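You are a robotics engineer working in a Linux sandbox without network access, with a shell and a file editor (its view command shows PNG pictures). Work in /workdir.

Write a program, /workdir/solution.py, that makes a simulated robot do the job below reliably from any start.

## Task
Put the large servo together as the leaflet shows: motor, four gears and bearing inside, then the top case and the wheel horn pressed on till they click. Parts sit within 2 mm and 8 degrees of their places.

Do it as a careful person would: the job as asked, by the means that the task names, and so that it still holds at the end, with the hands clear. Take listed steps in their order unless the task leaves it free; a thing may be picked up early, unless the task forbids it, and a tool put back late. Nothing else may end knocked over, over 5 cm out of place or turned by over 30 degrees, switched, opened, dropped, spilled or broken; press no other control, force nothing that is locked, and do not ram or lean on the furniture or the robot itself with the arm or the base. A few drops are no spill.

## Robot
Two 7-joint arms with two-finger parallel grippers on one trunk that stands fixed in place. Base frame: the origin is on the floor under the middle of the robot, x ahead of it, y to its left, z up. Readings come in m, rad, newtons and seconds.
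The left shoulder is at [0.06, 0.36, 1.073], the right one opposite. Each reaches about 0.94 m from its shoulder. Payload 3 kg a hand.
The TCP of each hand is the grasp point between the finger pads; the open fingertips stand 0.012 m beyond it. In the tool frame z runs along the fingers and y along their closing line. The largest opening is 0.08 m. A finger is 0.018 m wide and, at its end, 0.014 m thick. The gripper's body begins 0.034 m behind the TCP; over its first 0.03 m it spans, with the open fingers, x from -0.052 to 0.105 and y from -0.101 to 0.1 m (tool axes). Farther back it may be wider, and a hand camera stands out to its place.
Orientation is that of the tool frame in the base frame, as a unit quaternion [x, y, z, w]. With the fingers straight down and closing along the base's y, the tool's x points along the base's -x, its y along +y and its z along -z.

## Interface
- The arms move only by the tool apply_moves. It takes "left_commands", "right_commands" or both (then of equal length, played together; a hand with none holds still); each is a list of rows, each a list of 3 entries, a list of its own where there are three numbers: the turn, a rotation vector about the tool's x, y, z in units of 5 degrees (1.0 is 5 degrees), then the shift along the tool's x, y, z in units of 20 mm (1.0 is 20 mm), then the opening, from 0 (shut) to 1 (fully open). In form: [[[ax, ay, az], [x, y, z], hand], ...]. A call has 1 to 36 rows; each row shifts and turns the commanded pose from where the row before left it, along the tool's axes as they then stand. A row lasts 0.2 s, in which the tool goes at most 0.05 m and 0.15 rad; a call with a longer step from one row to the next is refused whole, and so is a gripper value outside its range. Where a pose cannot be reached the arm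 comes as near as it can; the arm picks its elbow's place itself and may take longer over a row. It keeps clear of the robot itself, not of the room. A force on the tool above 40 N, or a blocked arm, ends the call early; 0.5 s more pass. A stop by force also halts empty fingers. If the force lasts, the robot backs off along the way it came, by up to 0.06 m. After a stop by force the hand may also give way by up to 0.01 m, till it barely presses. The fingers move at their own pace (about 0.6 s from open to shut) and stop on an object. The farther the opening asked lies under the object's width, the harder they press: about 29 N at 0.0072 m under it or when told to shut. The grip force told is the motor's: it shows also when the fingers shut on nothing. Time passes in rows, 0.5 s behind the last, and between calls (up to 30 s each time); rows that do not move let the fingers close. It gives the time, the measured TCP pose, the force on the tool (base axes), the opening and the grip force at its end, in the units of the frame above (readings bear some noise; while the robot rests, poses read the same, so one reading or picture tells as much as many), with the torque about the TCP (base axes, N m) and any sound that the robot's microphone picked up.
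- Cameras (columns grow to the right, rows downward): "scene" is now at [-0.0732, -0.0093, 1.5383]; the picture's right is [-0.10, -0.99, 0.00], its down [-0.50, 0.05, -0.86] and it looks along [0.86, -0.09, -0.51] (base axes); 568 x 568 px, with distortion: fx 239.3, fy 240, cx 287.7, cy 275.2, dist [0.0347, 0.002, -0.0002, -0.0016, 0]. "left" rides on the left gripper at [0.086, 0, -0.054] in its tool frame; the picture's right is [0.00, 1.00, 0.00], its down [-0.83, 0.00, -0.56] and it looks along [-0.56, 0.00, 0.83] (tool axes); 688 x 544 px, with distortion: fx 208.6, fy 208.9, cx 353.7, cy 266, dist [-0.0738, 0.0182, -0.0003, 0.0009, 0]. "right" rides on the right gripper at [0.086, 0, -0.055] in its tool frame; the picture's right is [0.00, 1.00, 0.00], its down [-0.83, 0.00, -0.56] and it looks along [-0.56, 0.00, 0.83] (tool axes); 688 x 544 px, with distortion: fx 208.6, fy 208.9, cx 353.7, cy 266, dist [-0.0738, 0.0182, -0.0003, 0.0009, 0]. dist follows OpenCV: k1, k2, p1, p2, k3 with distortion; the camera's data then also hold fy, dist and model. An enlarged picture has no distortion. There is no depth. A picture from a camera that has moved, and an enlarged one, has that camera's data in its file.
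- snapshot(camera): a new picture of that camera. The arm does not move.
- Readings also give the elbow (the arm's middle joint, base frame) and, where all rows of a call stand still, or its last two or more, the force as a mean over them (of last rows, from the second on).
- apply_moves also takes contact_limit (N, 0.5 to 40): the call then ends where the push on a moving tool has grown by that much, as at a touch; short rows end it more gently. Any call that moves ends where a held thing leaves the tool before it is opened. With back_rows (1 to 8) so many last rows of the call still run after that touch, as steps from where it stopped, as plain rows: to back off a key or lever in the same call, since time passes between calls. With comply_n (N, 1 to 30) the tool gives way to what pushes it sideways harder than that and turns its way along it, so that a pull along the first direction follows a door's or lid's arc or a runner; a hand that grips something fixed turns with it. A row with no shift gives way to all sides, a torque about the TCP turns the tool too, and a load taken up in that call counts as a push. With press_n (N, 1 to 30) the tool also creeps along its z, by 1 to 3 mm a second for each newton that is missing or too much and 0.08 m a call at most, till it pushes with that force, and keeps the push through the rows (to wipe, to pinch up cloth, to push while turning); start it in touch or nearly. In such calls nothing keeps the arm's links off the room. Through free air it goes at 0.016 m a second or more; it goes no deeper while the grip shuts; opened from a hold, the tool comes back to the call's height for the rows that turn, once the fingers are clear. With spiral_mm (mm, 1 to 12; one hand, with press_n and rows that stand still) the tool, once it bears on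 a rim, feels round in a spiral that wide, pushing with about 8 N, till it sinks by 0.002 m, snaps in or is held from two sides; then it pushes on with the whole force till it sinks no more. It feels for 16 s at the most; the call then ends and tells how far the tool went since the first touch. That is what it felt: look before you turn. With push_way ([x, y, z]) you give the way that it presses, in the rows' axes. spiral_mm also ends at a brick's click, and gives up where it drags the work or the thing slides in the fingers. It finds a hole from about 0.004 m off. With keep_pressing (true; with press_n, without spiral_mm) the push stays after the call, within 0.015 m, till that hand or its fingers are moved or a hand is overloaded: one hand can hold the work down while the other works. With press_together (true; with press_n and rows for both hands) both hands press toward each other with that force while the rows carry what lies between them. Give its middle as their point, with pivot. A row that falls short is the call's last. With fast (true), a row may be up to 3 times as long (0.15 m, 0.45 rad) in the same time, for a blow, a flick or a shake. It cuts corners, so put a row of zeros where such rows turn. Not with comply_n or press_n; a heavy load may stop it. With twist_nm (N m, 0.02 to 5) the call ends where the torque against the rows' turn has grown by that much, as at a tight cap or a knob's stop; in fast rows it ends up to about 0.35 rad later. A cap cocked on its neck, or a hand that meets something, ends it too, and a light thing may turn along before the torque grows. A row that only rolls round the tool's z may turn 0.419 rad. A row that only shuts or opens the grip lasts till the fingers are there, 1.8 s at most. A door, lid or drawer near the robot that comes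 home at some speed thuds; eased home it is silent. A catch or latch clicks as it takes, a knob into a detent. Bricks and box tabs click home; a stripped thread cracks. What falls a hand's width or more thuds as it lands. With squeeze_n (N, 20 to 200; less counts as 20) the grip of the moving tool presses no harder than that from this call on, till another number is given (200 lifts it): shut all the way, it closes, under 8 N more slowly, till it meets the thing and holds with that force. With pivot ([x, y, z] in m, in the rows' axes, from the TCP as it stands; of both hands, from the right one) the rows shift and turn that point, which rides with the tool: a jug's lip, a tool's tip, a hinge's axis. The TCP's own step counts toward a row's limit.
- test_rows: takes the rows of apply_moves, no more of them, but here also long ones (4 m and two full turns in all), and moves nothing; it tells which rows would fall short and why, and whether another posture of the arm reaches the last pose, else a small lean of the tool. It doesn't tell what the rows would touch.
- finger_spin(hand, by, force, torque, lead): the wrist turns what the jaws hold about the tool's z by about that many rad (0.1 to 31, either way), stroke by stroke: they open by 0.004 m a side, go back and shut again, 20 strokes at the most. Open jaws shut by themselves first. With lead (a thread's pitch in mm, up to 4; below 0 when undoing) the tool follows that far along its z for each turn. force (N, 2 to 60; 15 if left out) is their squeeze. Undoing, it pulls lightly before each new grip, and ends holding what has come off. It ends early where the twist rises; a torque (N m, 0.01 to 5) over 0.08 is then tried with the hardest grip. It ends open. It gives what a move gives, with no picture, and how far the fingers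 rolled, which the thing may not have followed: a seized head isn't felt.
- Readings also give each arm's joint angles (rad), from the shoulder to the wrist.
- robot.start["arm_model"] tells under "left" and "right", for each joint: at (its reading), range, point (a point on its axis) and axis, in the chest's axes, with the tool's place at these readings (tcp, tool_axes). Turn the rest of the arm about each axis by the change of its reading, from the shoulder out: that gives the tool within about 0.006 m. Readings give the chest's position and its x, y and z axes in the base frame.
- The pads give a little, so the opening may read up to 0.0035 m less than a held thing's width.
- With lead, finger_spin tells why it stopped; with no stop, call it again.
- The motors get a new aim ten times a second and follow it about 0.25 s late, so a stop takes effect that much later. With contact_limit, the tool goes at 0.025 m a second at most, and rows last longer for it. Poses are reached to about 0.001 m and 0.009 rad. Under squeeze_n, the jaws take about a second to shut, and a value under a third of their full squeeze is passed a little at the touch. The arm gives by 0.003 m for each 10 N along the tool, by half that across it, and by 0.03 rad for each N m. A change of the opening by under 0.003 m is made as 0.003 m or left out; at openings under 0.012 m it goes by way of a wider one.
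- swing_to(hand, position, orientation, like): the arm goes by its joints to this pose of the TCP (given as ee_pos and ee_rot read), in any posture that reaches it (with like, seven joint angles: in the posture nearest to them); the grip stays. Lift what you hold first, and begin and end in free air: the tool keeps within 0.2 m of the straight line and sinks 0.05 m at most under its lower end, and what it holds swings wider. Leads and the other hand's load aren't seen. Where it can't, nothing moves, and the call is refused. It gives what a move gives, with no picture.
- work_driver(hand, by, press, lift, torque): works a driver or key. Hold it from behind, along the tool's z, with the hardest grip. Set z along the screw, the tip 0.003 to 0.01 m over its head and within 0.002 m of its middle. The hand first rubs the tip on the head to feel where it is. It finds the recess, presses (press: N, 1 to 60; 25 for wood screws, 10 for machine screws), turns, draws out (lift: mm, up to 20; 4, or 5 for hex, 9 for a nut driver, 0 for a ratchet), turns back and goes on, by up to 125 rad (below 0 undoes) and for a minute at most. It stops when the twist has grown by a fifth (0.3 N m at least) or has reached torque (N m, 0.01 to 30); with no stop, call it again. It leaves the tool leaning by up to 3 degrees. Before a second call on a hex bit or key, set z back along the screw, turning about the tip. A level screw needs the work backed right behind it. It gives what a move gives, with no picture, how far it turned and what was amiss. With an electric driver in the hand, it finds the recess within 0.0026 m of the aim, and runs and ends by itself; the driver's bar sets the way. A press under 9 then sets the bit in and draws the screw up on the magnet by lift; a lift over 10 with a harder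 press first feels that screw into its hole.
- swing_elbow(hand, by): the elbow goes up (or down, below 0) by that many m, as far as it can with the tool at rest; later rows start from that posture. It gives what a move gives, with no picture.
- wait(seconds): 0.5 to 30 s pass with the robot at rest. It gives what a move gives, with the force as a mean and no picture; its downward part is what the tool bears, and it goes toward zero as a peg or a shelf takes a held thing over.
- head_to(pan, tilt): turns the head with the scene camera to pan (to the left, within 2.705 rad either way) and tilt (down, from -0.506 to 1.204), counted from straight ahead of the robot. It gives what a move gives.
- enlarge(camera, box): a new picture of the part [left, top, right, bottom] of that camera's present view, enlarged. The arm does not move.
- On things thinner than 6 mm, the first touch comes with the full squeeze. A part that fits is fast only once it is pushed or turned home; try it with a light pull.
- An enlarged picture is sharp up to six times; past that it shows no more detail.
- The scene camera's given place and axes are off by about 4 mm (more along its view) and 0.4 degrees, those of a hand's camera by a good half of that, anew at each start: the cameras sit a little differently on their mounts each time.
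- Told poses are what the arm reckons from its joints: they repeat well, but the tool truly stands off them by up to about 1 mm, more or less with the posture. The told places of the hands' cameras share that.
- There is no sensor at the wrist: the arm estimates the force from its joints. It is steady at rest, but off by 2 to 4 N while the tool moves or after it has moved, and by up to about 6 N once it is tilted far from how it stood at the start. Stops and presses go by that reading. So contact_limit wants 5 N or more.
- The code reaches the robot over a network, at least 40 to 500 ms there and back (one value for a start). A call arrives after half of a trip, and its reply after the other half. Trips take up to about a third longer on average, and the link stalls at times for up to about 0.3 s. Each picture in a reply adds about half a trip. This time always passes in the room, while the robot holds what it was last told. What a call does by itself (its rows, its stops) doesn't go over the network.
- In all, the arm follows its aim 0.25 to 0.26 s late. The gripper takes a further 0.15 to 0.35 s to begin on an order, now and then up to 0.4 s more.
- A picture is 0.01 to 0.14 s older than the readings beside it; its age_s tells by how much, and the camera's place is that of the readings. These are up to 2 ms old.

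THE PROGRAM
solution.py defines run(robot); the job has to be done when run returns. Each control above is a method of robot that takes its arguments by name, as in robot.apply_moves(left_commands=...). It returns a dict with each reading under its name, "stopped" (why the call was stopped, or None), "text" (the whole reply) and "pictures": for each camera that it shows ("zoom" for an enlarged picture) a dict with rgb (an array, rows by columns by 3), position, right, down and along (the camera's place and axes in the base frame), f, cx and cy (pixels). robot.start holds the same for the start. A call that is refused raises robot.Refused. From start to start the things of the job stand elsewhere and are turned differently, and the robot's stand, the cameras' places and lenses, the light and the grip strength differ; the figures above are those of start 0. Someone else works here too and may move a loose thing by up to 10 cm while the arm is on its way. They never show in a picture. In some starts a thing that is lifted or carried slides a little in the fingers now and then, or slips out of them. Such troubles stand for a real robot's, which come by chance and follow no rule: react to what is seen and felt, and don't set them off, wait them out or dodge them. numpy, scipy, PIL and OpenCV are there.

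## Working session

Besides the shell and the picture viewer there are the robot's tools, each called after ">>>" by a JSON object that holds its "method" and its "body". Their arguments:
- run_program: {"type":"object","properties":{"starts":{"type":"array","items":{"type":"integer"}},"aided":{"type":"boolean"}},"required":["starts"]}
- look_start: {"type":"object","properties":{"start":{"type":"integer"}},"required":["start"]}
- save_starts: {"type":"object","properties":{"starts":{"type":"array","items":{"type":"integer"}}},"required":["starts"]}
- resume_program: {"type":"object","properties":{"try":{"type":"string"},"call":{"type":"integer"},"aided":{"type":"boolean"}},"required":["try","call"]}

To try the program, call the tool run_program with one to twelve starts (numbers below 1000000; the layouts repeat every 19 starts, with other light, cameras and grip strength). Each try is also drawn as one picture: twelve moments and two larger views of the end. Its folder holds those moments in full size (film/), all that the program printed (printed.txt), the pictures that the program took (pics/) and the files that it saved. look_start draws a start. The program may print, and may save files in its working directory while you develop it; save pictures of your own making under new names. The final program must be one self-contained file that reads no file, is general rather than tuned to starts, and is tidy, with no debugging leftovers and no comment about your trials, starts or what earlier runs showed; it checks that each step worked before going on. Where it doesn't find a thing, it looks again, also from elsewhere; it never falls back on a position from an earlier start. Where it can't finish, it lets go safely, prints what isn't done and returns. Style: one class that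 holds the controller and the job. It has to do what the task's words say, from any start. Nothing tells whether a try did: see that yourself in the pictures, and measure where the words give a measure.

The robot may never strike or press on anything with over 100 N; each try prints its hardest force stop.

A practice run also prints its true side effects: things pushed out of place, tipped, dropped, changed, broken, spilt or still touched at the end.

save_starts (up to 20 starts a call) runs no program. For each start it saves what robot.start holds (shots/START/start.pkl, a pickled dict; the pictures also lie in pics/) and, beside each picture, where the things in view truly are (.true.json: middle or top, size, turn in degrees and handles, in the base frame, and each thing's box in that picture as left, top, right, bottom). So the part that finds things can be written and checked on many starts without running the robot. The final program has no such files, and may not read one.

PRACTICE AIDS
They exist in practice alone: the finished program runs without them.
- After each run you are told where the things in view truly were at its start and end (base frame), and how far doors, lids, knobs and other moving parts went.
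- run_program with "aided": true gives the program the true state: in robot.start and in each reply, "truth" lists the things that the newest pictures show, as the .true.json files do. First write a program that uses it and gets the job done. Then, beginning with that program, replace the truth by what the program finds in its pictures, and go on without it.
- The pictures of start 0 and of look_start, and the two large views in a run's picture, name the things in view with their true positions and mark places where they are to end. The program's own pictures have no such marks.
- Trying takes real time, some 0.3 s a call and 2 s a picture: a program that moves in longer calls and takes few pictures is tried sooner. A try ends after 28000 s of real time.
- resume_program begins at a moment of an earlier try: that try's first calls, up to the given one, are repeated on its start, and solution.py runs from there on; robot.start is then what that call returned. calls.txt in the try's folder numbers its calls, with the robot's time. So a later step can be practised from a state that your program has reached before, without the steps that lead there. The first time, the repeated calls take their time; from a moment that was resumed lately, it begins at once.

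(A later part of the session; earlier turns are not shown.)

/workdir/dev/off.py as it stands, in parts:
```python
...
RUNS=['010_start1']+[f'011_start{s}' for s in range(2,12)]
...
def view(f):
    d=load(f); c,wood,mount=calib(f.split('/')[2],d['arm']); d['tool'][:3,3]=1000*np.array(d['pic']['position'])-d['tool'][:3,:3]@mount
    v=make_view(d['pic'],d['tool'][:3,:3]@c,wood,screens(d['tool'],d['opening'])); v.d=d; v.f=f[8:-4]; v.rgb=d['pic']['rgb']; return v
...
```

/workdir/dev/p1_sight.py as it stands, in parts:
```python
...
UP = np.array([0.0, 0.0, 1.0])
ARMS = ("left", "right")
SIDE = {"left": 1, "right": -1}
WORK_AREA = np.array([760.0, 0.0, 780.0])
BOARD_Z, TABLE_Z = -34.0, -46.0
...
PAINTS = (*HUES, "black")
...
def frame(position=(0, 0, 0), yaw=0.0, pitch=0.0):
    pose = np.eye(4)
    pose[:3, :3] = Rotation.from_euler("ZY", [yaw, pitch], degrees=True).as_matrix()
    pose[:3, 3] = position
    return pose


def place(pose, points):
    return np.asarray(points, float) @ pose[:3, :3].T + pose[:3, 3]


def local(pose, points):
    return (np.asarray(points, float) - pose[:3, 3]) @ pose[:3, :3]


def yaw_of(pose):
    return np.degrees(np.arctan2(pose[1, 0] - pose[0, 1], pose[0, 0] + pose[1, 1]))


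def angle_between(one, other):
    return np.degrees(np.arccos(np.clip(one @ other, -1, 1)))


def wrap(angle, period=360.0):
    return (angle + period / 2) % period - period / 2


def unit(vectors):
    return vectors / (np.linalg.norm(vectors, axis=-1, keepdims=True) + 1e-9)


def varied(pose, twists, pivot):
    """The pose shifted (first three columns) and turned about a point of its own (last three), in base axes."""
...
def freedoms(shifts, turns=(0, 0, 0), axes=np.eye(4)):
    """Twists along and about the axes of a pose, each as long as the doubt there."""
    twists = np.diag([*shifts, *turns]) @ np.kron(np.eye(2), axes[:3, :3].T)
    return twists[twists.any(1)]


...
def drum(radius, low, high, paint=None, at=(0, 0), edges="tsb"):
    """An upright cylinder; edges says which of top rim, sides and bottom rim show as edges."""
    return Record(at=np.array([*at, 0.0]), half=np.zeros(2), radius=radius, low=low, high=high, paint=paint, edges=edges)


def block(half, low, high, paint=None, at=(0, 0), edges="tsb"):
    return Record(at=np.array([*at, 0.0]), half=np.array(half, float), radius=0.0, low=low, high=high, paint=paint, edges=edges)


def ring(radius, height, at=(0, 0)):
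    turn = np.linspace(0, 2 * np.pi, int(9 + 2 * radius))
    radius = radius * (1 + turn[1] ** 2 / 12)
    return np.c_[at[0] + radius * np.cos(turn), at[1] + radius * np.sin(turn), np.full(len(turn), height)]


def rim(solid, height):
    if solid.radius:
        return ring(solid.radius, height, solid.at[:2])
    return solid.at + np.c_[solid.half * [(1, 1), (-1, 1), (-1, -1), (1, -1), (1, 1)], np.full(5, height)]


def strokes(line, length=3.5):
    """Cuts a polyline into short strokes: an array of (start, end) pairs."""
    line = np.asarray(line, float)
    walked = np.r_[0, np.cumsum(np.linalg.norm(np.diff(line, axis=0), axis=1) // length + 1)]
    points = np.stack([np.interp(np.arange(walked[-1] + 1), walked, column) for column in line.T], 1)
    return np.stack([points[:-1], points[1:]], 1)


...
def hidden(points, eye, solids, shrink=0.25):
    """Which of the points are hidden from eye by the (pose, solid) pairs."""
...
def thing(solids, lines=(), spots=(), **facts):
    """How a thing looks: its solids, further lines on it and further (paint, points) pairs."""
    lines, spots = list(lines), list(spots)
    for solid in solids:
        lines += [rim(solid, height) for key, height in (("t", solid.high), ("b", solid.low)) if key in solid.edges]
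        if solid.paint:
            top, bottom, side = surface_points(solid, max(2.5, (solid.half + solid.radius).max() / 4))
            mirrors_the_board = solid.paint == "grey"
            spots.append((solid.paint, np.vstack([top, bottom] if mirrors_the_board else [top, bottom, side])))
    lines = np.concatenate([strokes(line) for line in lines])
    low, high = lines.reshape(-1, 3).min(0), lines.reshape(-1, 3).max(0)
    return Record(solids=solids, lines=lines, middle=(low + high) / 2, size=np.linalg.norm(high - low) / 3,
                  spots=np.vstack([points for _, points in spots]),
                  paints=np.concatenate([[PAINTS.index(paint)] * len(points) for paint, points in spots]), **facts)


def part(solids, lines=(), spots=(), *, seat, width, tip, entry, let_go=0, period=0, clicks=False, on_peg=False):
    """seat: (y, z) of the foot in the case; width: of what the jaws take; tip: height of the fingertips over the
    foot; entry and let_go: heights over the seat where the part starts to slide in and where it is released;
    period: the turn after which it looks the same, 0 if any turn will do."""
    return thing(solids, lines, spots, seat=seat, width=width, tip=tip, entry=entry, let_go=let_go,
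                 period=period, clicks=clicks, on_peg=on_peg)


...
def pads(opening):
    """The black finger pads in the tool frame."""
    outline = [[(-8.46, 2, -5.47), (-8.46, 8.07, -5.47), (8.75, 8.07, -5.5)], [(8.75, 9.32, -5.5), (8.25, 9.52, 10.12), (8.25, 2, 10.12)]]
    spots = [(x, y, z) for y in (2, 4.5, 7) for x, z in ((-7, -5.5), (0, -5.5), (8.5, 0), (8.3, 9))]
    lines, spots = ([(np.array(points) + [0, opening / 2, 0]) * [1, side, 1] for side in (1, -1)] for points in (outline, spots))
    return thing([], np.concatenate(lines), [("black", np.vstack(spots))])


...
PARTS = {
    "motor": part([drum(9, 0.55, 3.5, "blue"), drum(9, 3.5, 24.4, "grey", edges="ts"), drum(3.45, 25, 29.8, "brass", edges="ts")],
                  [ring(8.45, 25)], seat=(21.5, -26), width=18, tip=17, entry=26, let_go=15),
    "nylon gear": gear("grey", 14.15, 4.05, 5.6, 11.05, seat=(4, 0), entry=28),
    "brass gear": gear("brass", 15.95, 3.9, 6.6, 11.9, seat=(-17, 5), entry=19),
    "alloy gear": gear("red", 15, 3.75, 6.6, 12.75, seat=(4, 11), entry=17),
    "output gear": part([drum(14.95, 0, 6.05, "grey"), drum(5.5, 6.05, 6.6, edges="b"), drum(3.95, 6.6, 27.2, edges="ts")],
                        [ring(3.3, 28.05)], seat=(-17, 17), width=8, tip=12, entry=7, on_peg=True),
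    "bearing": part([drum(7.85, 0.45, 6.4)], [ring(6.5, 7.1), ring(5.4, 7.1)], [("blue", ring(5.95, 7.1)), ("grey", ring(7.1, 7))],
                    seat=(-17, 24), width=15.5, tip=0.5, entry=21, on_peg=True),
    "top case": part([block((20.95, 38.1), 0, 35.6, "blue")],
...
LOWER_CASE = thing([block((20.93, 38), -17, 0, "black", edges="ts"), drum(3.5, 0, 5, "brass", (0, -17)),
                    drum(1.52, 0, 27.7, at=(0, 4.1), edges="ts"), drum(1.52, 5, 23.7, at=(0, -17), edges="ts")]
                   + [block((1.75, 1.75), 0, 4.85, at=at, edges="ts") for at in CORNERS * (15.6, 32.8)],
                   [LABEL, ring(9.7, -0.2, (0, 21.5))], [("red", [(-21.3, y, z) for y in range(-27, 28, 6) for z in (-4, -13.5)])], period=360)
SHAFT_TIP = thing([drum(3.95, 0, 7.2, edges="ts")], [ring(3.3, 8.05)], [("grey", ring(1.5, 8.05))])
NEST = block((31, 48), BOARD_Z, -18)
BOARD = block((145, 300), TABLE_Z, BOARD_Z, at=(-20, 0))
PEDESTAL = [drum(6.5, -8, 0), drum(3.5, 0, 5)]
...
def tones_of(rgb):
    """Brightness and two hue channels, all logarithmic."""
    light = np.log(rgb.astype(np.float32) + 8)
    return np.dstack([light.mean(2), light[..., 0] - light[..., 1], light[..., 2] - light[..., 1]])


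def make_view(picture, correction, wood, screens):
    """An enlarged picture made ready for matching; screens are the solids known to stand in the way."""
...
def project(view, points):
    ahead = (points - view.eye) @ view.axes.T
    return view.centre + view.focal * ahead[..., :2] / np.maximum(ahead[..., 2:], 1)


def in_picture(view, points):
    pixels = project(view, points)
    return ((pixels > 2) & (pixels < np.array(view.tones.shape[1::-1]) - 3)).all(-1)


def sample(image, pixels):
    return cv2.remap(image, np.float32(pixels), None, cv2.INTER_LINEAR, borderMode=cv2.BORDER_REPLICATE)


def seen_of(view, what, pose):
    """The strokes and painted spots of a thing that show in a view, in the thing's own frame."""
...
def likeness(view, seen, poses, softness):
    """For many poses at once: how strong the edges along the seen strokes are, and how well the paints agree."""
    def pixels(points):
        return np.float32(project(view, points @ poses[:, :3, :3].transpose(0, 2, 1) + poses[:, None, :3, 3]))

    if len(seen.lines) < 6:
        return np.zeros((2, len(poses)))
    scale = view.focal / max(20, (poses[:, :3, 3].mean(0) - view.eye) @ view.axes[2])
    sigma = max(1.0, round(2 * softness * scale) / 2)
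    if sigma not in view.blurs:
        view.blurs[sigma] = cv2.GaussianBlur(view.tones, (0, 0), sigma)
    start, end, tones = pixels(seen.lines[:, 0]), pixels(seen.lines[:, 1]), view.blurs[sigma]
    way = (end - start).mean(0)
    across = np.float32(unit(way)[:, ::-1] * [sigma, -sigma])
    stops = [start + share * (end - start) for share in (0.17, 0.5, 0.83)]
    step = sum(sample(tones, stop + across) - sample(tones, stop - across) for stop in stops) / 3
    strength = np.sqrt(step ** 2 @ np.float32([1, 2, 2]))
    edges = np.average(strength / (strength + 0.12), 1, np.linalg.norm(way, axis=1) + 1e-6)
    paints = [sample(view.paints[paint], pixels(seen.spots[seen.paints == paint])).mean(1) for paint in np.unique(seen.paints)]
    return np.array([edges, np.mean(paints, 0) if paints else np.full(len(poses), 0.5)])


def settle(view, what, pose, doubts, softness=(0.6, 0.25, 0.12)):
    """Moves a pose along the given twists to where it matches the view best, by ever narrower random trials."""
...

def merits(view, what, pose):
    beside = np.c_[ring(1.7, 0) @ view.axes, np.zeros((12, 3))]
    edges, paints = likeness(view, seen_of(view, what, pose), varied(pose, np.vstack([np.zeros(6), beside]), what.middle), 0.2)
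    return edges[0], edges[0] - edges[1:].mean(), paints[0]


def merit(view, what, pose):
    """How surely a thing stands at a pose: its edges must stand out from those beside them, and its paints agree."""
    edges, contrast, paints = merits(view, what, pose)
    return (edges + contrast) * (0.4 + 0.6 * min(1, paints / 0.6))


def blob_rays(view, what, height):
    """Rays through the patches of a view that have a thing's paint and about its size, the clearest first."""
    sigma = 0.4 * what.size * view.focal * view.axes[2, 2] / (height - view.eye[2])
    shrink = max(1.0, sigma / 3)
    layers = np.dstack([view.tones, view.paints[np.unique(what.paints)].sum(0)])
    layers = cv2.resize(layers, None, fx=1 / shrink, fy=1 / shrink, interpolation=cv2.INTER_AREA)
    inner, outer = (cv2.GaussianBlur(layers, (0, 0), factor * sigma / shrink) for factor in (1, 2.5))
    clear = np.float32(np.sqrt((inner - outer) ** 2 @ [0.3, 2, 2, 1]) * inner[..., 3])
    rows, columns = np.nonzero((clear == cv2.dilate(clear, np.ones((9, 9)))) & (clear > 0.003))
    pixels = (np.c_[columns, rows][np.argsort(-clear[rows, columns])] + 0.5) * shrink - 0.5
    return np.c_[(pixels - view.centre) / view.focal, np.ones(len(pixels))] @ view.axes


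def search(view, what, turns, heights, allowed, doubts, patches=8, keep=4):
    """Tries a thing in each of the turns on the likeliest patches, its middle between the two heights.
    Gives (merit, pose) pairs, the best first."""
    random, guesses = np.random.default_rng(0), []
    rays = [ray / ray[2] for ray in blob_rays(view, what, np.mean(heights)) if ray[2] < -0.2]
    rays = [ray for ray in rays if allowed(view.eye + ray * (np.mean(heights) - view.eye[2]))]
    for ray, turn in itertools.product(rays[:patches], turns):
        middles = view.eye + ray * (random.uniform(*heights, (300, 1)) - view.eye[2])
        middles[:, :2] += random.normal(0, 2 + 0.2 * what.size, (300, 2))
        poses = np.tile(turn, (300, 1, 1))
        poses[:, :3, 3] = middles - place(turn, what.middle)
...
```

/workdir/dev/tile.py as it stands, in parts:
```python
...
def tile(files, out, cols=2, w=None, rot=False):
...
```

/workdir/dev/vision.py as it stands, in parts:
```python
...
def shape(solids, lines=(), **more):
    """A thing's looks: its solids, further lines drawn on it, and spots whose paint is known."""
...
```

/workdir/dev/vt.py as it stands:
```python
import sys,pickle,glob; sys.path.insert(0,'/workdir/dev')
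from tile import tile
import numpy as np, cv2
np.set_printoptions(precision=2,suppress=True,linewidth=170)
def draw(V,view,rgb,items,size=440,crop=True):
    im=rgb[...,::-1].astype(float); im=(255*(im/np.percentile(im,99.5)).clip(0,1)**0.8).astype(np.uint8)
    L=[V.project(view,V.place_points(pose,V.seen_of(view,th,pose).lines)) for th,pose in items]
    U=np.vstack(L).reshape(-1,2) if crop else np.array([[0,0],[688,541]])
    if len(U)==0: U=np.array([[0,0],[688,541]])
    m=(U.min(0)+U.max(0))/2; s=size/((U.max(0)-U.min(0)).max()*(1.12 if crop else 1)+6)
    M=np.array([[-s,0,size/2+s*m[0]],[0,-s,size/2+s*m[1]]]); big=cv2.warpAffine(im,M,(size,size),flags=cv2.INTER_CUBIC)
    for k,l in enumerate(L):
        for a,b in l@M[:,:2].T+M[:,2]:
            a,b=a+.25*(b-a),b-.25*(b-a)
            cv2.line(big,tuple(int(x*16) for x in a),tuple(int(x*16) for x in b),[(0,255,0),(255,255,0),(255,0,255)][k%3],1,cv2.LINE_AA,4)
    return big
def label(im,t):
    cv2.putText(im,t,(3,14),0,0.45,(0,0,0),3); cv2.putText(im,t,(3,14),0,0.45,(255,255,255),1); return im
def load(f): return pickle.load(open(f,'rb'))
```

View /tmp/a.png

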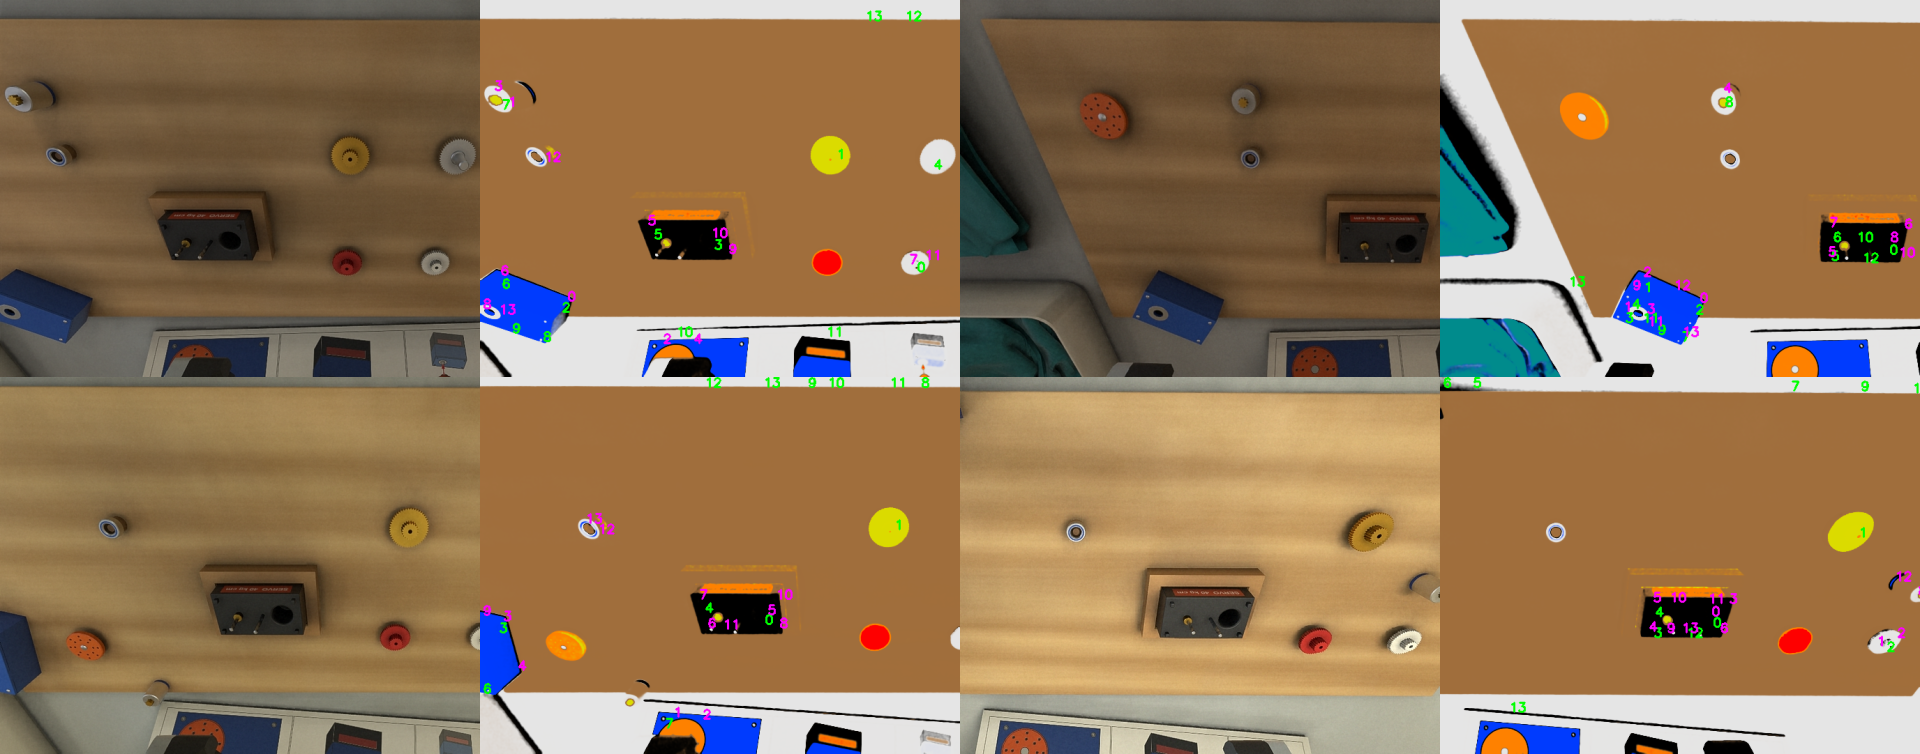

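```bash
cd /workdir/dev; python - <<'EOF'
s=open('p1_sight.py').read()
i=s.index('def merits')
s=s[:i]+'''def merits(view, what, pose):
    beside = np.c_[ring(2, 0) @ view.axes, np.zeros((13, 3))]
    edges, paints = likeness(view, seen_of(view, what, pose), varied(pose, np.vstack([np.zeros(6), beside]), what.middle), 0.2)
    return edges[0], edges[0] - edges[1:].mean(), paints[0]


def merit(view, what, pose):
    """How surely a thing stands at a pose: its edges must stand out from those beside them, and its paints agree."""
    edges, contrast, paints = merits(view, what, pose)
    return (edges + 2 * contrast) * min(1, 0.4 + paints)


def search(view, what, turns, support, places):
    """Tries a thing in each of the turns, resting at the support's height, at those of the places (x, y)
    that have its key paint near. Gives the (merit, pose) pairs of the best few."""
    middles = np.c_[places, np.full(len(places), support + what.size / 2)]
    middles = middles[np.all([in_picture(view, middles + edge) for edge in ring(what.size, 0)[::4]], 0)]
    middles = middles[~hidden(middles, view.eye, view.screens)]
    apart = cv2.distanceTransform(np.uint8(view.paints[PAINTS.index(what.key)] < 0.6), cv2.DIST_L2, 3)
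    columns, rows = project(view, middles).astype(int).T
    middles = middles[apart[rows, columns] * ((middles - view.eye) @ view.axes[2]) / view.focal < what.key_reach]
    cells, guesses = np.unique(middles // (20 + what.size), axis=0, return_inverse=True)[1].ravel(), []
    for cell, turn in itertools.product(np.unique(cells), turns):
        poses = np.tile(turn, ((cells == cell).sum(), 1, 1))
        poses[:, :2, 3] = (middles[cells == cell] - place(turn, what.middle))[:, :2]
        poses[:, 2, 3] = support - place(turn, what.lines[:, 0])[:, 2].min()
        seen = seen_of(view, what, frame(poses[:, :3, 3].mean(0)) @ turn)
        marks = [1, 0.6] @ likeness(view, seen, poses, 0.6 + 0.02 * what.size)
        guesses.append((marks.max(), poses[marks.argmax()]))
    guesses.sort(key=lambda guess: -guess[0])
    turn_doubts = (10, 10, 10) if any(turn[2, 2] < 0.99 for turn in turns) else (0, 0, 6 * bool(what.period))
    poses = [settle(view, what, pose, np.vstack([freedoms((1.5, 1.5, 0), turn_doubts), np.r_[3 * unit(pose[:3, 3] - view.eye), 0, 0, 0]]), (0.8, 0.4, 0.2))
             for _, pose in guesses[:3 + len(turns) // 10]]
    return [(merit(view, what, pose), pose) for pose in poses]
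'''
s=s.replace('''    paints = [sample(view.paints[paint], pixels(seen.spots[seen.paints == paint])).mean(1) for paint in np.unique(seen.paints)]
    return np.array([edges, np.mean(paints, 0) if paints else np.full(len(poses), 0.5)])''','''    kinds, counts = np.unique(seen.paints, return_counts=True)
    if not len(kinds):
        return np.array([edges, np.full(len(poses), 0.5)])
    agreements = [sample(view.paints[kind], pixels(seen.spots[seen.paints == kind])).mean(1) for kind in kinds]
    return np.array([edges, np.average(np.sqrt(agreements), 0, np.sqrt(counts)) ** 2])''')
s=s.replace('[("red", [(-21.3','[("orange", [(-21.3')
s=s.replace('''    return Record(solids=solids, lines=lines, middle=(low + high) / 2, size=np.linalg.norm(high - low) / 3,
''','''    size, key = np.linalg.norm(high - low) / 3, facts.pop("key", None)
    return Record(solids=solids, lines=lines, middle=(low + high) / 2, size=size, key=key or spots[-1][0], key_reach=size * (1.2 if key else 0.5),
''')
s=s.replace("clicks=False, on_peg=False):","clicks=False, on_peg=False, key=None):").replace("on_peg=on_peg)","on_peg=on_peg, key=key)")
s=s.replace("entry=26, let_go=15)",'entry=26, let_go=15, key="brass")').replace("13.5)])], period=360)",'13.5)])], period=360, key="black")')
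s=s.replace('''    start, end, tones''','''    start, end, tones''')
open('p1_sight.py','w').write(s)
EOF
cat > t7.py <<'EOF'
from off import *
R={}
def grid(case,step,margin):
    P=place(case,[(x,y,0) for x in np.arange(-165-margin,125+margin,step) for y in np.arange(-300-margin,300+margin,step)]); return P[:,:2]
for run in RUNS[int(sys.argv[1])::2]:
    fl=sorted(glob.glob(f'../runs/{run}/*survey.pkl')); loose=load(fl[-1])['loose']
    for f in fl[1:5]:
        v=view(f); d=v.d; case=d['case']
        for name in ['case','top case','horn','alloy gear','brass gear','nylon gear','output gear','motor','bearing']:
            t0=time.time(); th=PARTS.get(name,LOWER_CASE)
            turns=[frame(yaw=y) for y in range(0,th.period or 1,15)]
            z=752+(17 if name=='case' else 8*th.on_peg)
            r=sorted(search(v,th,turns,z,grid(case,1+th.size/10,5)),key=lambda x:-x[0])
            tp=case if name=='case' else loose[name]
            vis=in_picture(v,place(tp,th.middle)+th.size*ring(1.2,0)).all()
            good=[(m,p) for m,p in r if np.linalg.norm(p[:2,3]-tp[:2,3])<6 and abs(wrap(yaw_of(p)-yaw_of(tp),th.period or 1))<8]
            bad=[(m,p) for m,p in r if not any(p is q for _,q in good)]
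            if vis: R.setdefault((name,'true'),[]).append((good[0][0],*merits(v,th,good[0][1]),np.linalg.norm(good[0][1][:3,3]-tp[:3,3]),time.time()-t0) if good else np.zeros(6))
            if vis and not good: print('miss',v.f,name)
            if bad:
                R.setdefault((name,'false'),[]).append((bad[0][0],*merits(v,th,bad[0][1]),0,0))
                if bad[0][0]>0.72 and not good: print('  false',v.f,name,round(bad[0][0],2),bad[0][1][:3,3].round(),[n for n,q in loose.items() if np.linalg.norm(q[:2,3]-bad[0][1][:2,3])<20])
            v.screens+=[(tp,drum(s.radius+2,s.low-2,s.high+2,at=s.at[:2]) if s.radius else block(s.half+2,s.low-2,s.high+2,at=s.at[:2])) for s in th.solids]
pickle.dump(R,open(f'/tmp/R{sys.argv[1]}.pkl','wb'))
EOF
cat > sumR.py <<'EOF'
import pickle,numpy as np
np.set_printoptions(precision=2,suppress=True,linewidth=170)
A,B=[pickle.load(open(f'/tmp/R{i}.pkl','rb')) for i in (0,1)]
for k in sorted(A):
    x=np.array(A[k]+B.get(k,[])); print(k,len(x),'min' if k[1]=='true' else 'max',x.min(0)[:4] if k[1]=='true' else x.max(0)[:4],'med',np.median(x,0),x[:,4].max().round(1))
EOF
export OMP_NUM_THREADS=1 OPENBLAS_NUM_THREADS=1; time (python t7.py 0 & python t7.py 1; wait) | cut -c1-130 | head -30; python sumR.py
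```

```text
  false 011_start2/004_survey horn 0.76 [824.  84. 738.] ['alloy gear']
  false 011_start2/005_survey horn 0.74 [822.  84. 740.] ['alloy gear']
  false 011_start6/009_survey horn 0.72 [821. 140. 744.] ['alloy gear']
  false 011_start8/005_survey horn 0.74 [823. 137. 738.] ['alloy gear']
  false 011_start10/005_survey horn 0.75 [822. 135. 741.] ['alloy gear']
  false 010_start1/004_survey horn 0.72 [824. 136. 741.] ['alloy gear']
  false 010_start1/005_survey horn 0.73 [825. 137. 741.] ['alloy gear']
  false 010_start1/008_survey top case 0.79 [ 640. -170.  750.] []
  false 010_start1/009_survey top case 0.73 [ 626. -150.  753.] []
  false 011_start5/009_survey horn 0.79 [822. 141. 744.] ['alloy gear']
  false 011_start7/004_survey horn 0.74 [823. 136. 741.] ['alloy gear']
  false 011_start7/005_survey horn 0.73 [823. 136. 741.] ['alloy gear']
  false 011_start9/005_survey horn 0.73 [824. 136. 740.] ['alloy gear']
('alloy gear', 'false') 34 max [0.78 0.68 0.06 0.73] med [0.67 0.59 0.04 0.68 0.   0.  ] 0.0
('alloy gear', 'true') 33 min [1.   0.78 0.11 0.79] med [1.07 0.8  0.14 0.85 2.2  0.43] 4.3
('bearing', 'false') 44 max [0.75 0.62 0.07 0.75] med [0.46 0.56 0.05 0.27 0.   0.  ] 0.0
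('bearing', 'true') 33 min [0.59 0.66 0.04 0.34] med [0.79 0.73 0.07 0.54 4.29 0.61] 5.8
('brass gear', 'false') 16 max [0.52 0.64 0.13 0.8 ] med [0.33 0.47 0.05 0.05 0.   0.  ] 0.0
('brass gear', 'true') 33 min [0.95 0.67 0.14 0.97] med [1.05 0.73 0.17 0.98 1.58 0.44] 3.5
('case', 'false') 43 max [0.58 0.63 0.1  0.61] med [0.46 0.48 0.05 0.44 0.   0.  ] 0.0
('case', 'true') 24 min [1.   0.72 0.13 0.59] med [1.06 0.75 0.15 0.65 2.55 6.77] 4.1
('horn', 'false') 33 max [0.79 0.67 0.07 0.88] med [0.69 0.63 0.05 0.58 0.   0.  ] 0.0
('horn', 'true') 11 min [1.01 0.72 0.17 0.5 ] med [1.17 0.77 0.22 0.62 1.7  0.73] 3.4
('motor', 'false') 40 max [0.38 0.56 0.08 0.15] med [0.27 0.48 0.06 0.1  0.   0.  ] 0.0
('motor', 'true') 30 min [0.59 0.61 0.08 0.31] med [0.66 0.65 0.13 0.32 2.52 0.53] 4.8
('nylon gear', 'false') 43 max [1.06 0.64 0.21 1.  ] med [0.51 0.42 0.04 0.99 0.   0.  ] 0.0
('nylon gear', 'true') 24 min [0.95 0.68 0.13 0.87] med [1.05 0.72 0.16 0.98 1.79 0.55] 4.9
('output gear', 'false') 44 max [0.7  0.62 0.07 1.  ] med [0.48 0.43 0.04 0.99 0.   0.  ] 0.0
('output gear', 'true') 11 min [0.88 0.59 0.14 0.93] med [0.92 0.62 0.15 0.99 3.6  0.5 ] 5.1
('top case', 'false') 27 max [0.83 0.56 0.19 0.85] med [0.31 0.34 0.04 0.38 0.   0.  ] 0.0
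('top case', 'true') 10 min [1.07 0.79 0.14 0.73] med [1.16 0.8  0.17 0.86 1.8  2.07] 2.8
real	4m19.949s
user	7m59.495s
sys	0m2.305s
```

```bash
cd /workdir/dev; python - <<'EOF'
s=open('p1_sight.py').read()
s=s.replace('''    poses = [settle(view, what, pose, np.vstack([freedoms((1.5, 1.5, 0), turn_doubts), np.r_[3 * unit(pose[:3, 3] - view.eye), 0, 0, 0]]), (0.8, 0.4, 0.2))
             for _, pose in guesses[:3 + len(turns) // 10]]
    return [(merit(view, what, pose), pose) for pose in poses]
''','''    finds = []
    for _, pose in guesses[:3 + len(turns) // 10]:
        depth = np.r_[(7 if tumbled else 3) * unit(pose[:3, 3] - view.eye), 0, 0, 0]
        pose = settle(view, what, pose, np.vstack([freedoms((1.5, 1.5, 0), turn_doubts(what, 10 * tumbled)), depth]), (0.8, 0.4, 0.2))
        finds.append((merit(view, what, pose), pose))
    return finds
''').replace('''    turn_doubts = (10, 10, 10) if any(turn[2, 2] < 0.99 for turn in turns) else (0, 0, 6 * bool(what.period))
''','''    tumbled = any(turn[2, 2] < 0.99 for turn in turns)
''').replace('''def search(view''','''def turn_doubts(what, tilt):
    return tilt, tilt, max(tilt, 5 * bool(what.period))


def turns_of(what, tilts=(0,)):
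    """Ways in which a thing may be turned: about its own axis, and tipped by the tilts toward all sides."""
    spins = range(0, what.period or 1, 15)
    sides = {tilt: range(0, 360, 20) if tilt % 180 else [0] for tilt in tilts}
    return [frame(yaw=side, pitch=tilt) @ frame(yaw=spin) for tilt in tilts for side in sides[tilt] for spin in spins[::6 if tilt % 180 else 1]]


def search(view''')
s=s.replace("def part(solids, lines=(), spots=(), *, seat, width, tip, entry, let_go=0,","def part(solids, lines=(), spots=(), *, seat, width, tip, entry, sure=0.85, let_go=0,")
s=s.replace("entry=entry, let_go=let_go,","entry=entry, sure=sure, let_go=let_go,")
s=s.replace('entry=26, let_go=15,','entry=26, sure=0.5, let_go=15,').replace('seat=(4, 0), entry=28','seat=(4, 0), entry=28, sure=0.7').replace('entry=7, on_peg','entry=7, sure=0.72, on_peg').replace('entry=21, on_peg','entry=21, sure=0.55, on_peg').replace('period=360, key="black"','period=360, sure=0.72, key="black"')
open('p1_sight.py','w').write(s)
EOF
cat > p2_job.py <<'EOF'


# ---------------------------------------------------------------- the hand

def tool_frame(stance):
    """A stance is (x, y, z, yaw, pitch) of the tool; a negative pitch lowers the camera's side."""
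    return frame(stance[:3], stance[3], 180 + stance[4])


def raised(stance, by):
    return stance + [0, 0, by, 0, 0]


def hand_solids(opening):
    """Pads, fingers, body and camera of a hand in the tool frame."""
    half = opening / 2
    fingers = [solid for side in (1, -1) for solid in (block((9, 7), -6, 12, at=(0, side * (half + 7))),
                                                       block((10, 9.5), -36, -6, at=(0, side * (half + 17.5))))]
    return fingers + [block((24, 101), -60, -35), block((14, 35), -75, -36, at=(-38, 0)), block((17, 20), -70, -43, at=(85, 0))]


def hull_points(solids):
    """Points along the solids' rims and sides, dense enough for collision checks."""
    points = []
    for solid in solids:
        step = 4 + (solid.half + solid.radius).max() / 6
        for height in np.linspace(solid.low, solid.high, int((solid.high - solid.low) / (2 * step)) + 2):
            points.append(strokes(rim(solid, height), step)[:, 0])
        points.append(solid.at + np.outer([solid.low, solid.high], UP))
    return np.vstack(points)


def grasp_yaws(what, pose):
    """The tool's yaws at which the jaws close square on a part."""
    if what.period == 360:
        return yaw_of(pose) + np.arange(-450, 451, 180)
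    if angle_between(pose[:3, 2], UP) > 10:
        return np.degrees(np.arctan2(pose[1, 2], pose[0, 2])) + np.arange(-360, 361, 180)
    return np.arange(-230.0, 231, 10)


def grasp_stance(what, pose, yaw, lean):
    """The stance that takes a part at its grip, the tool leaning by that much against the part's axis."""
    ahead, _, up = pose[:3, 2] @ frame(yaw=yaw)[:3, :3]
    tilt, sine, cosine = np.degrees(np.arctan2(ahead, up)), np.sin(np.radians(lean)), np.cos(np.radians(lean))
    grip = place(frame(pose[:3, 3], yaw, tilt), (3 * sine, 0, what.tip + 12 * cosine + 9 * abs(sine)))
    return np.r_[grip, yaw, lean + tilt]


def standing_stance(what, hold, target, yaw):
    """The stance near that yaw which stands a part, held at hold in the tool frame, upright on the target."""
    stance = np.r_[0, 0, 0, yaw, np.degrees(np.arctan2(hold[0, 2], -hold[2, 2]))]
    if what.period:
        stance[3] += wrap(yaw_of(target) - yaw_of(tool_frame(stance) @ hold), what.period)
    stance[:3] = target[:3, 3] - place(tool_frame(stance), hold[:3, 3])
    return stance


class ServoBuilder:
    """Moves the two arms, keeps track of where things are, and fits the parts one after the other."""

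    def __init__(self, robot):
        self.robot = robot
        self.reading = robot.start
        self.heard = ""
        chest = np.array(robot.start["chest position"])
        self.shoulder = {arm: 1000 * (chest + robot.start["arm_model"][arm]["point"][0]) for arm in ARMS}
        self.start_tool = {arm: self.tool(arm) for arm in ARMS}
        self.aim = dict(self.start_tool)
        self.stance = {arm: self.measured_stance(arm) for arm in ARMS}
        self.opening = {arm: 80.0 for arm in ARMS}
        self.camera_error = {arm: np.zeros(3) for arm in ARMS}
        self.wood = {}
        self.case = None
        self.pedestals = []
        self.loose = {}
        self.last_seen = {}
        self.held = None
        self.fitted = []

    # ------------------------------------------------------------ moving

    def tool(self, arm):
        pose = frame(1000 * np.array(self.reading[arm + "_ee_pos"]))
        pose[:3, :3] = Rotation.from_quat(self.reading[arm + "_ee_rot"]).as_matrix()
        return pose

    def azimuth(self, arm, point):
        return np.degrees(np.arctan2(point[1] - self.shoulder[arm][1], point[0] - self.shoulder[arm][0]))

    def measured_stance(self, arm):
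        pose = self.tool(arm)
        wound = self.azimuth(arm, pose[:3, 3]) + SIDE[arm] * np.degrees(self.reading[arm + "_joint angles"][6])
        yaw = np.degrees(np.arctan2(-pose[0, 1], pose[1, 1]))
        return np.r_[pose[:3, 3], wound + wrap(yaw - wound), np.degrees(np.arcsin(pose[2, 0]))]

    def move(self, arm, *stances, step=35.0, rest=0, **options):
        """Goes through the stances in straight lines, then rests for some rows. False if it was stopped."""
        rows, pose, last, hand = [], self.aim[arm], self.stance[arm], self.opening[arm] / 80
        for goal in stances:
            count = int(max(np.linalg.norm(goal[:3] - last[:3]) / step, np.linalg.norm(goal[3:] - last[3:]) / 7)) + 1
            for stance in np.linspace(last, goal, count + 1)[1:]:
                change = np.linalg.inv(pose) @ tool_frame(stance)
                turn = Rotation.from_matrix(change[:3, :3]).as_rotvec(degrees=True)
                rows.append([(turn / 5).tolist(), (change[:3, 3] / 20).tolist(), hand])
                pose = tool_frame(stance)
            last = goal
        rows += [[[0, 0, 0], [0, 0, 0], hand]] * rest
        for first in range(0, len(rows), 36):
            self.reading = self.robot.apply_moves(**{arm + "_commands": rows[first:first + 36]}, **options)
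            self.heard += "".join(line for line in self.reading["text"].splitlines() if line.startswith("heard"))
            if self.reading["stopped"] or "out of reach" in self.reading["text"]:
                self.stance[arm], self.aim[arm] = self.measured_stance(arm), self.tool(arm)
                return False
        self.stance[arm], self.aim[arm] = last.copy(), pose
        return True

    def grip(self, arm, opening):
        self.opening[arm] = float(np.clip(opening, 0, 80))
        self.move(arm, rest=3)

    def jaws(self, arm):
        return 1000 * self.reading[arm + "_opening"]

    def rise(self, arm, by):
        return self.move(arm, raised(self.stance[arm], by), step=10, rest=2)

    def travel(self, arm, goal):
        """Goes up, across at a height that clears everything on the table, and down to the goal."""
        clear = WORK_AREA[2] + 105
        here = self.stance[arm]
        return self.move(arm, raised(here, max(0, clear - here[2])), raised(goal, max(0, clear - goal[2])), goal, rest=2)

    def park(self, arm):
        goal = np.r_[self.shoulder[arm] + [420, 40 * SIDE[arm], -30], 0, 0]
        if np.linalg.norm(self.stance[arm] - goal) > 10:
            self.travel(arm, goal)

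    def make_way_for(self, arm):
        self.park(ARMS[arm == "left"])

    # ------------------------------------------------------------ what stands where

    def seat(self, name):
        return self.case @ frame((0, *PARTS[name].seat))

    def part_solids(self, without=()):
        poses = {**self.loose, **{name: self.seat(name) for name in self.fitted}}
        return [(pose, solid) for name, pose in poses.items() if name not in without for solid in PARTS[name].solids]

    def obstacles(self, without):
        if self.case is None:
            return []
        fixed = [(self.case, solid) for solid in [NEST, block((21, 38), BOARD_Z, -2)] + LOWER_CASE.solids[1:]]
        pedestals = [(self.case @ frame(at), solid) for at in self.pedestals for solid in PEDESTAL]
        return fixed + pedestals + self.part_solids([without])

    # ------------------------------------------------------------ looking

    def picture(self, arm, point, radius):
        """An enlarged picture of what lies within the radius round a point."""
        lens, start = self.robot.start["pictures"][arm], self.start_tool[arm]
        offset = place(start, local(self.tool(arm), point)) - 1000 * np.array(lens["position"])
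        x, y, z = np.array([lens[key] for key in ("right", "down", "along")]) @ offset
        bent = 1 + lens["dist"][0] * min((x * x + y * y) / z ** 2, 2)
        half = np.clip(lens["f"] * radius / z, 45, 250)
        size = np.array(lens["rgb"].shape[1::-1])
        centre = np.clip([lens["cx"], lens["cy"]] + lens["f"] * bent * np.array([x, y]) / z, half, size - half)
        self.reading = self.robot.enlarge(camera=arm, box=[int(edge) for edge in (*(centre - half), *(centre + half))])
        return self.reading["pictures"]["zoom"]

    def look(self, arm, point, radius):
        picture = self.picture(arm, point, radius)
        tool = self.tool(arm)
        fingers = [(tool, solid) for solid in hand_solids(self.jaws(arm) - 1)[:5]]
        return make_view(picture, tool[:3, :3] @ self.camera_error[arm], self.wood[arm], fingers)

    def behind(self, view, solids):
        return Record(**{**vars(view), "screens": view.screens + solids})

    def overlook(self, arm, point, height):
        """Brings the empty hand over a point, or as near to that as the arm reaches."""
        self.make_way_for(arm)
        way = (point - self.shoulder[arm])[:2]
        spot = self.shoulder[arm][:2] + unit(way) * min(np.linalg.norm(way) - 20, 740)
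        self.opening[arm] = 80.0
        self.travel(arm, np.r_[spot, point[2] + height, self.azimuth(arm, point) / 2, 0])

    def calibrate(self, arm):
        """Learns the colour of the board in a hand's camera, and from the finger pads where that camera truly sits."""
        self.wood[arm] = np.median(tones_of(self.picture(arm, WORK_AREA + [0, 100 * SIDE[arm], -25], 110)["rgb"]), (0, 1))
        best = 0.0
        for opening in (40, 25, 60):
            self.grip(arm, opening)
            view = make_view(self.picture(arm, self.tool(arm)[:3, 3], opening / 2 + 14), 0, self.wood[arm], [])
            model, tool = pads(self.jaws(arm)), self.tool(arm)
            pose = settle(view, model, tool, freedoms((3, 3, 3)), (1.0, 0.4, 0.15))
            if merit(view, model, pose) > best:
                best, self.camera_error[arm] = merit(view, model, pose), -local(tool, pose[:3, 3])
            if best > 1.2:
                break
        self.grip(arm, 80)

    def places(self, what, centre, reach):
        """Places to try a thing at, within the reach (x, y) round a centre."""
        spans = [np.arange(-extent, extent, 1 + what.size / 10) for extent in reach]
        return place(centre, list(itertools.product(*spans, [0.0])))[:, :2]

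    def find_case(self, view):
        places = self.places(LOWER_CASE, frame(WORK_AREA), (170, 300))
        finds = search(view, LOWER_CASE, turns_of(LOWER_CASE), WORK_AREA[2] - 10, places)
        quality, pose = max(finds, key=lambda find: find[0], default=(0, None))
        return pose if quality > LOWER_CASE.sure else None

    def survey(self):
        """Calibrates both cameras, finds the lower case, and then the parts on the board round it."""
        views = []
        for arm in ARMS:
            self.overlook(arm, WORK_AREA + [-40, 130 * SIDE[arm], 0], 200)
            self.calibrate(arm)
            views += [self.look(arm, WORK_AREA + [-10, along * SIDE[arm], -20], 165) for along in (60, 230)]
            if self.case is None:
                self.case = self.find_case(views[-2])
        for arm, along in itertools.product(ARMS, (0, 150)):
            if self.case is None:
                self.overlook(arm, WORK_AREA + [0, along * SIDE[arm], 0], 160)
                self.case = self.find_case(self.look(arm, WORK_AREA + [0, along * SIDE[arm], 0], 150))
        if self.case is None:
            raise RuntimeError("the lower case was not found")
        self.overlook(arm, self.case[:3, 3], 90)
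        self.sight_case(self.look(arm, self.case[:3, 3], 60), 3)
        for name in ("top case", "alloy gear", "horn", "brass gear", "output gear", "nylon gear", "motor", "bearing"):
            what = PARTS[name]
            places = self.places(what, self.case @ frame(BOARD.at), BOARD.half + 8)
            support = self.case[2, 3] + BOARD_Z + 8 * what.on_peg
            finds = [find for view in views for find in search(self.behind(view, self.obstacles(name)), what, turns_of(what), support, places)]
            quality, pose = max(finds, key=lambda find: find[0], default=(0, None))
            if quality > what.sure:
                self.loose[name] = frame(np.r_[pose[:2, 3], support], yaw_of(pose))
                self.loose[name][:3, 3] = pose[:3, 3] + (pose[:3, 3] - view_eye(views, pose)) * 0
                if what.on_peg:
                    self.pedestals.append(np.r_[local(self.case, pose[:3, 3])[:2], BOARD_Z + 8])
EOF
echo
```

```text
(no output)
```

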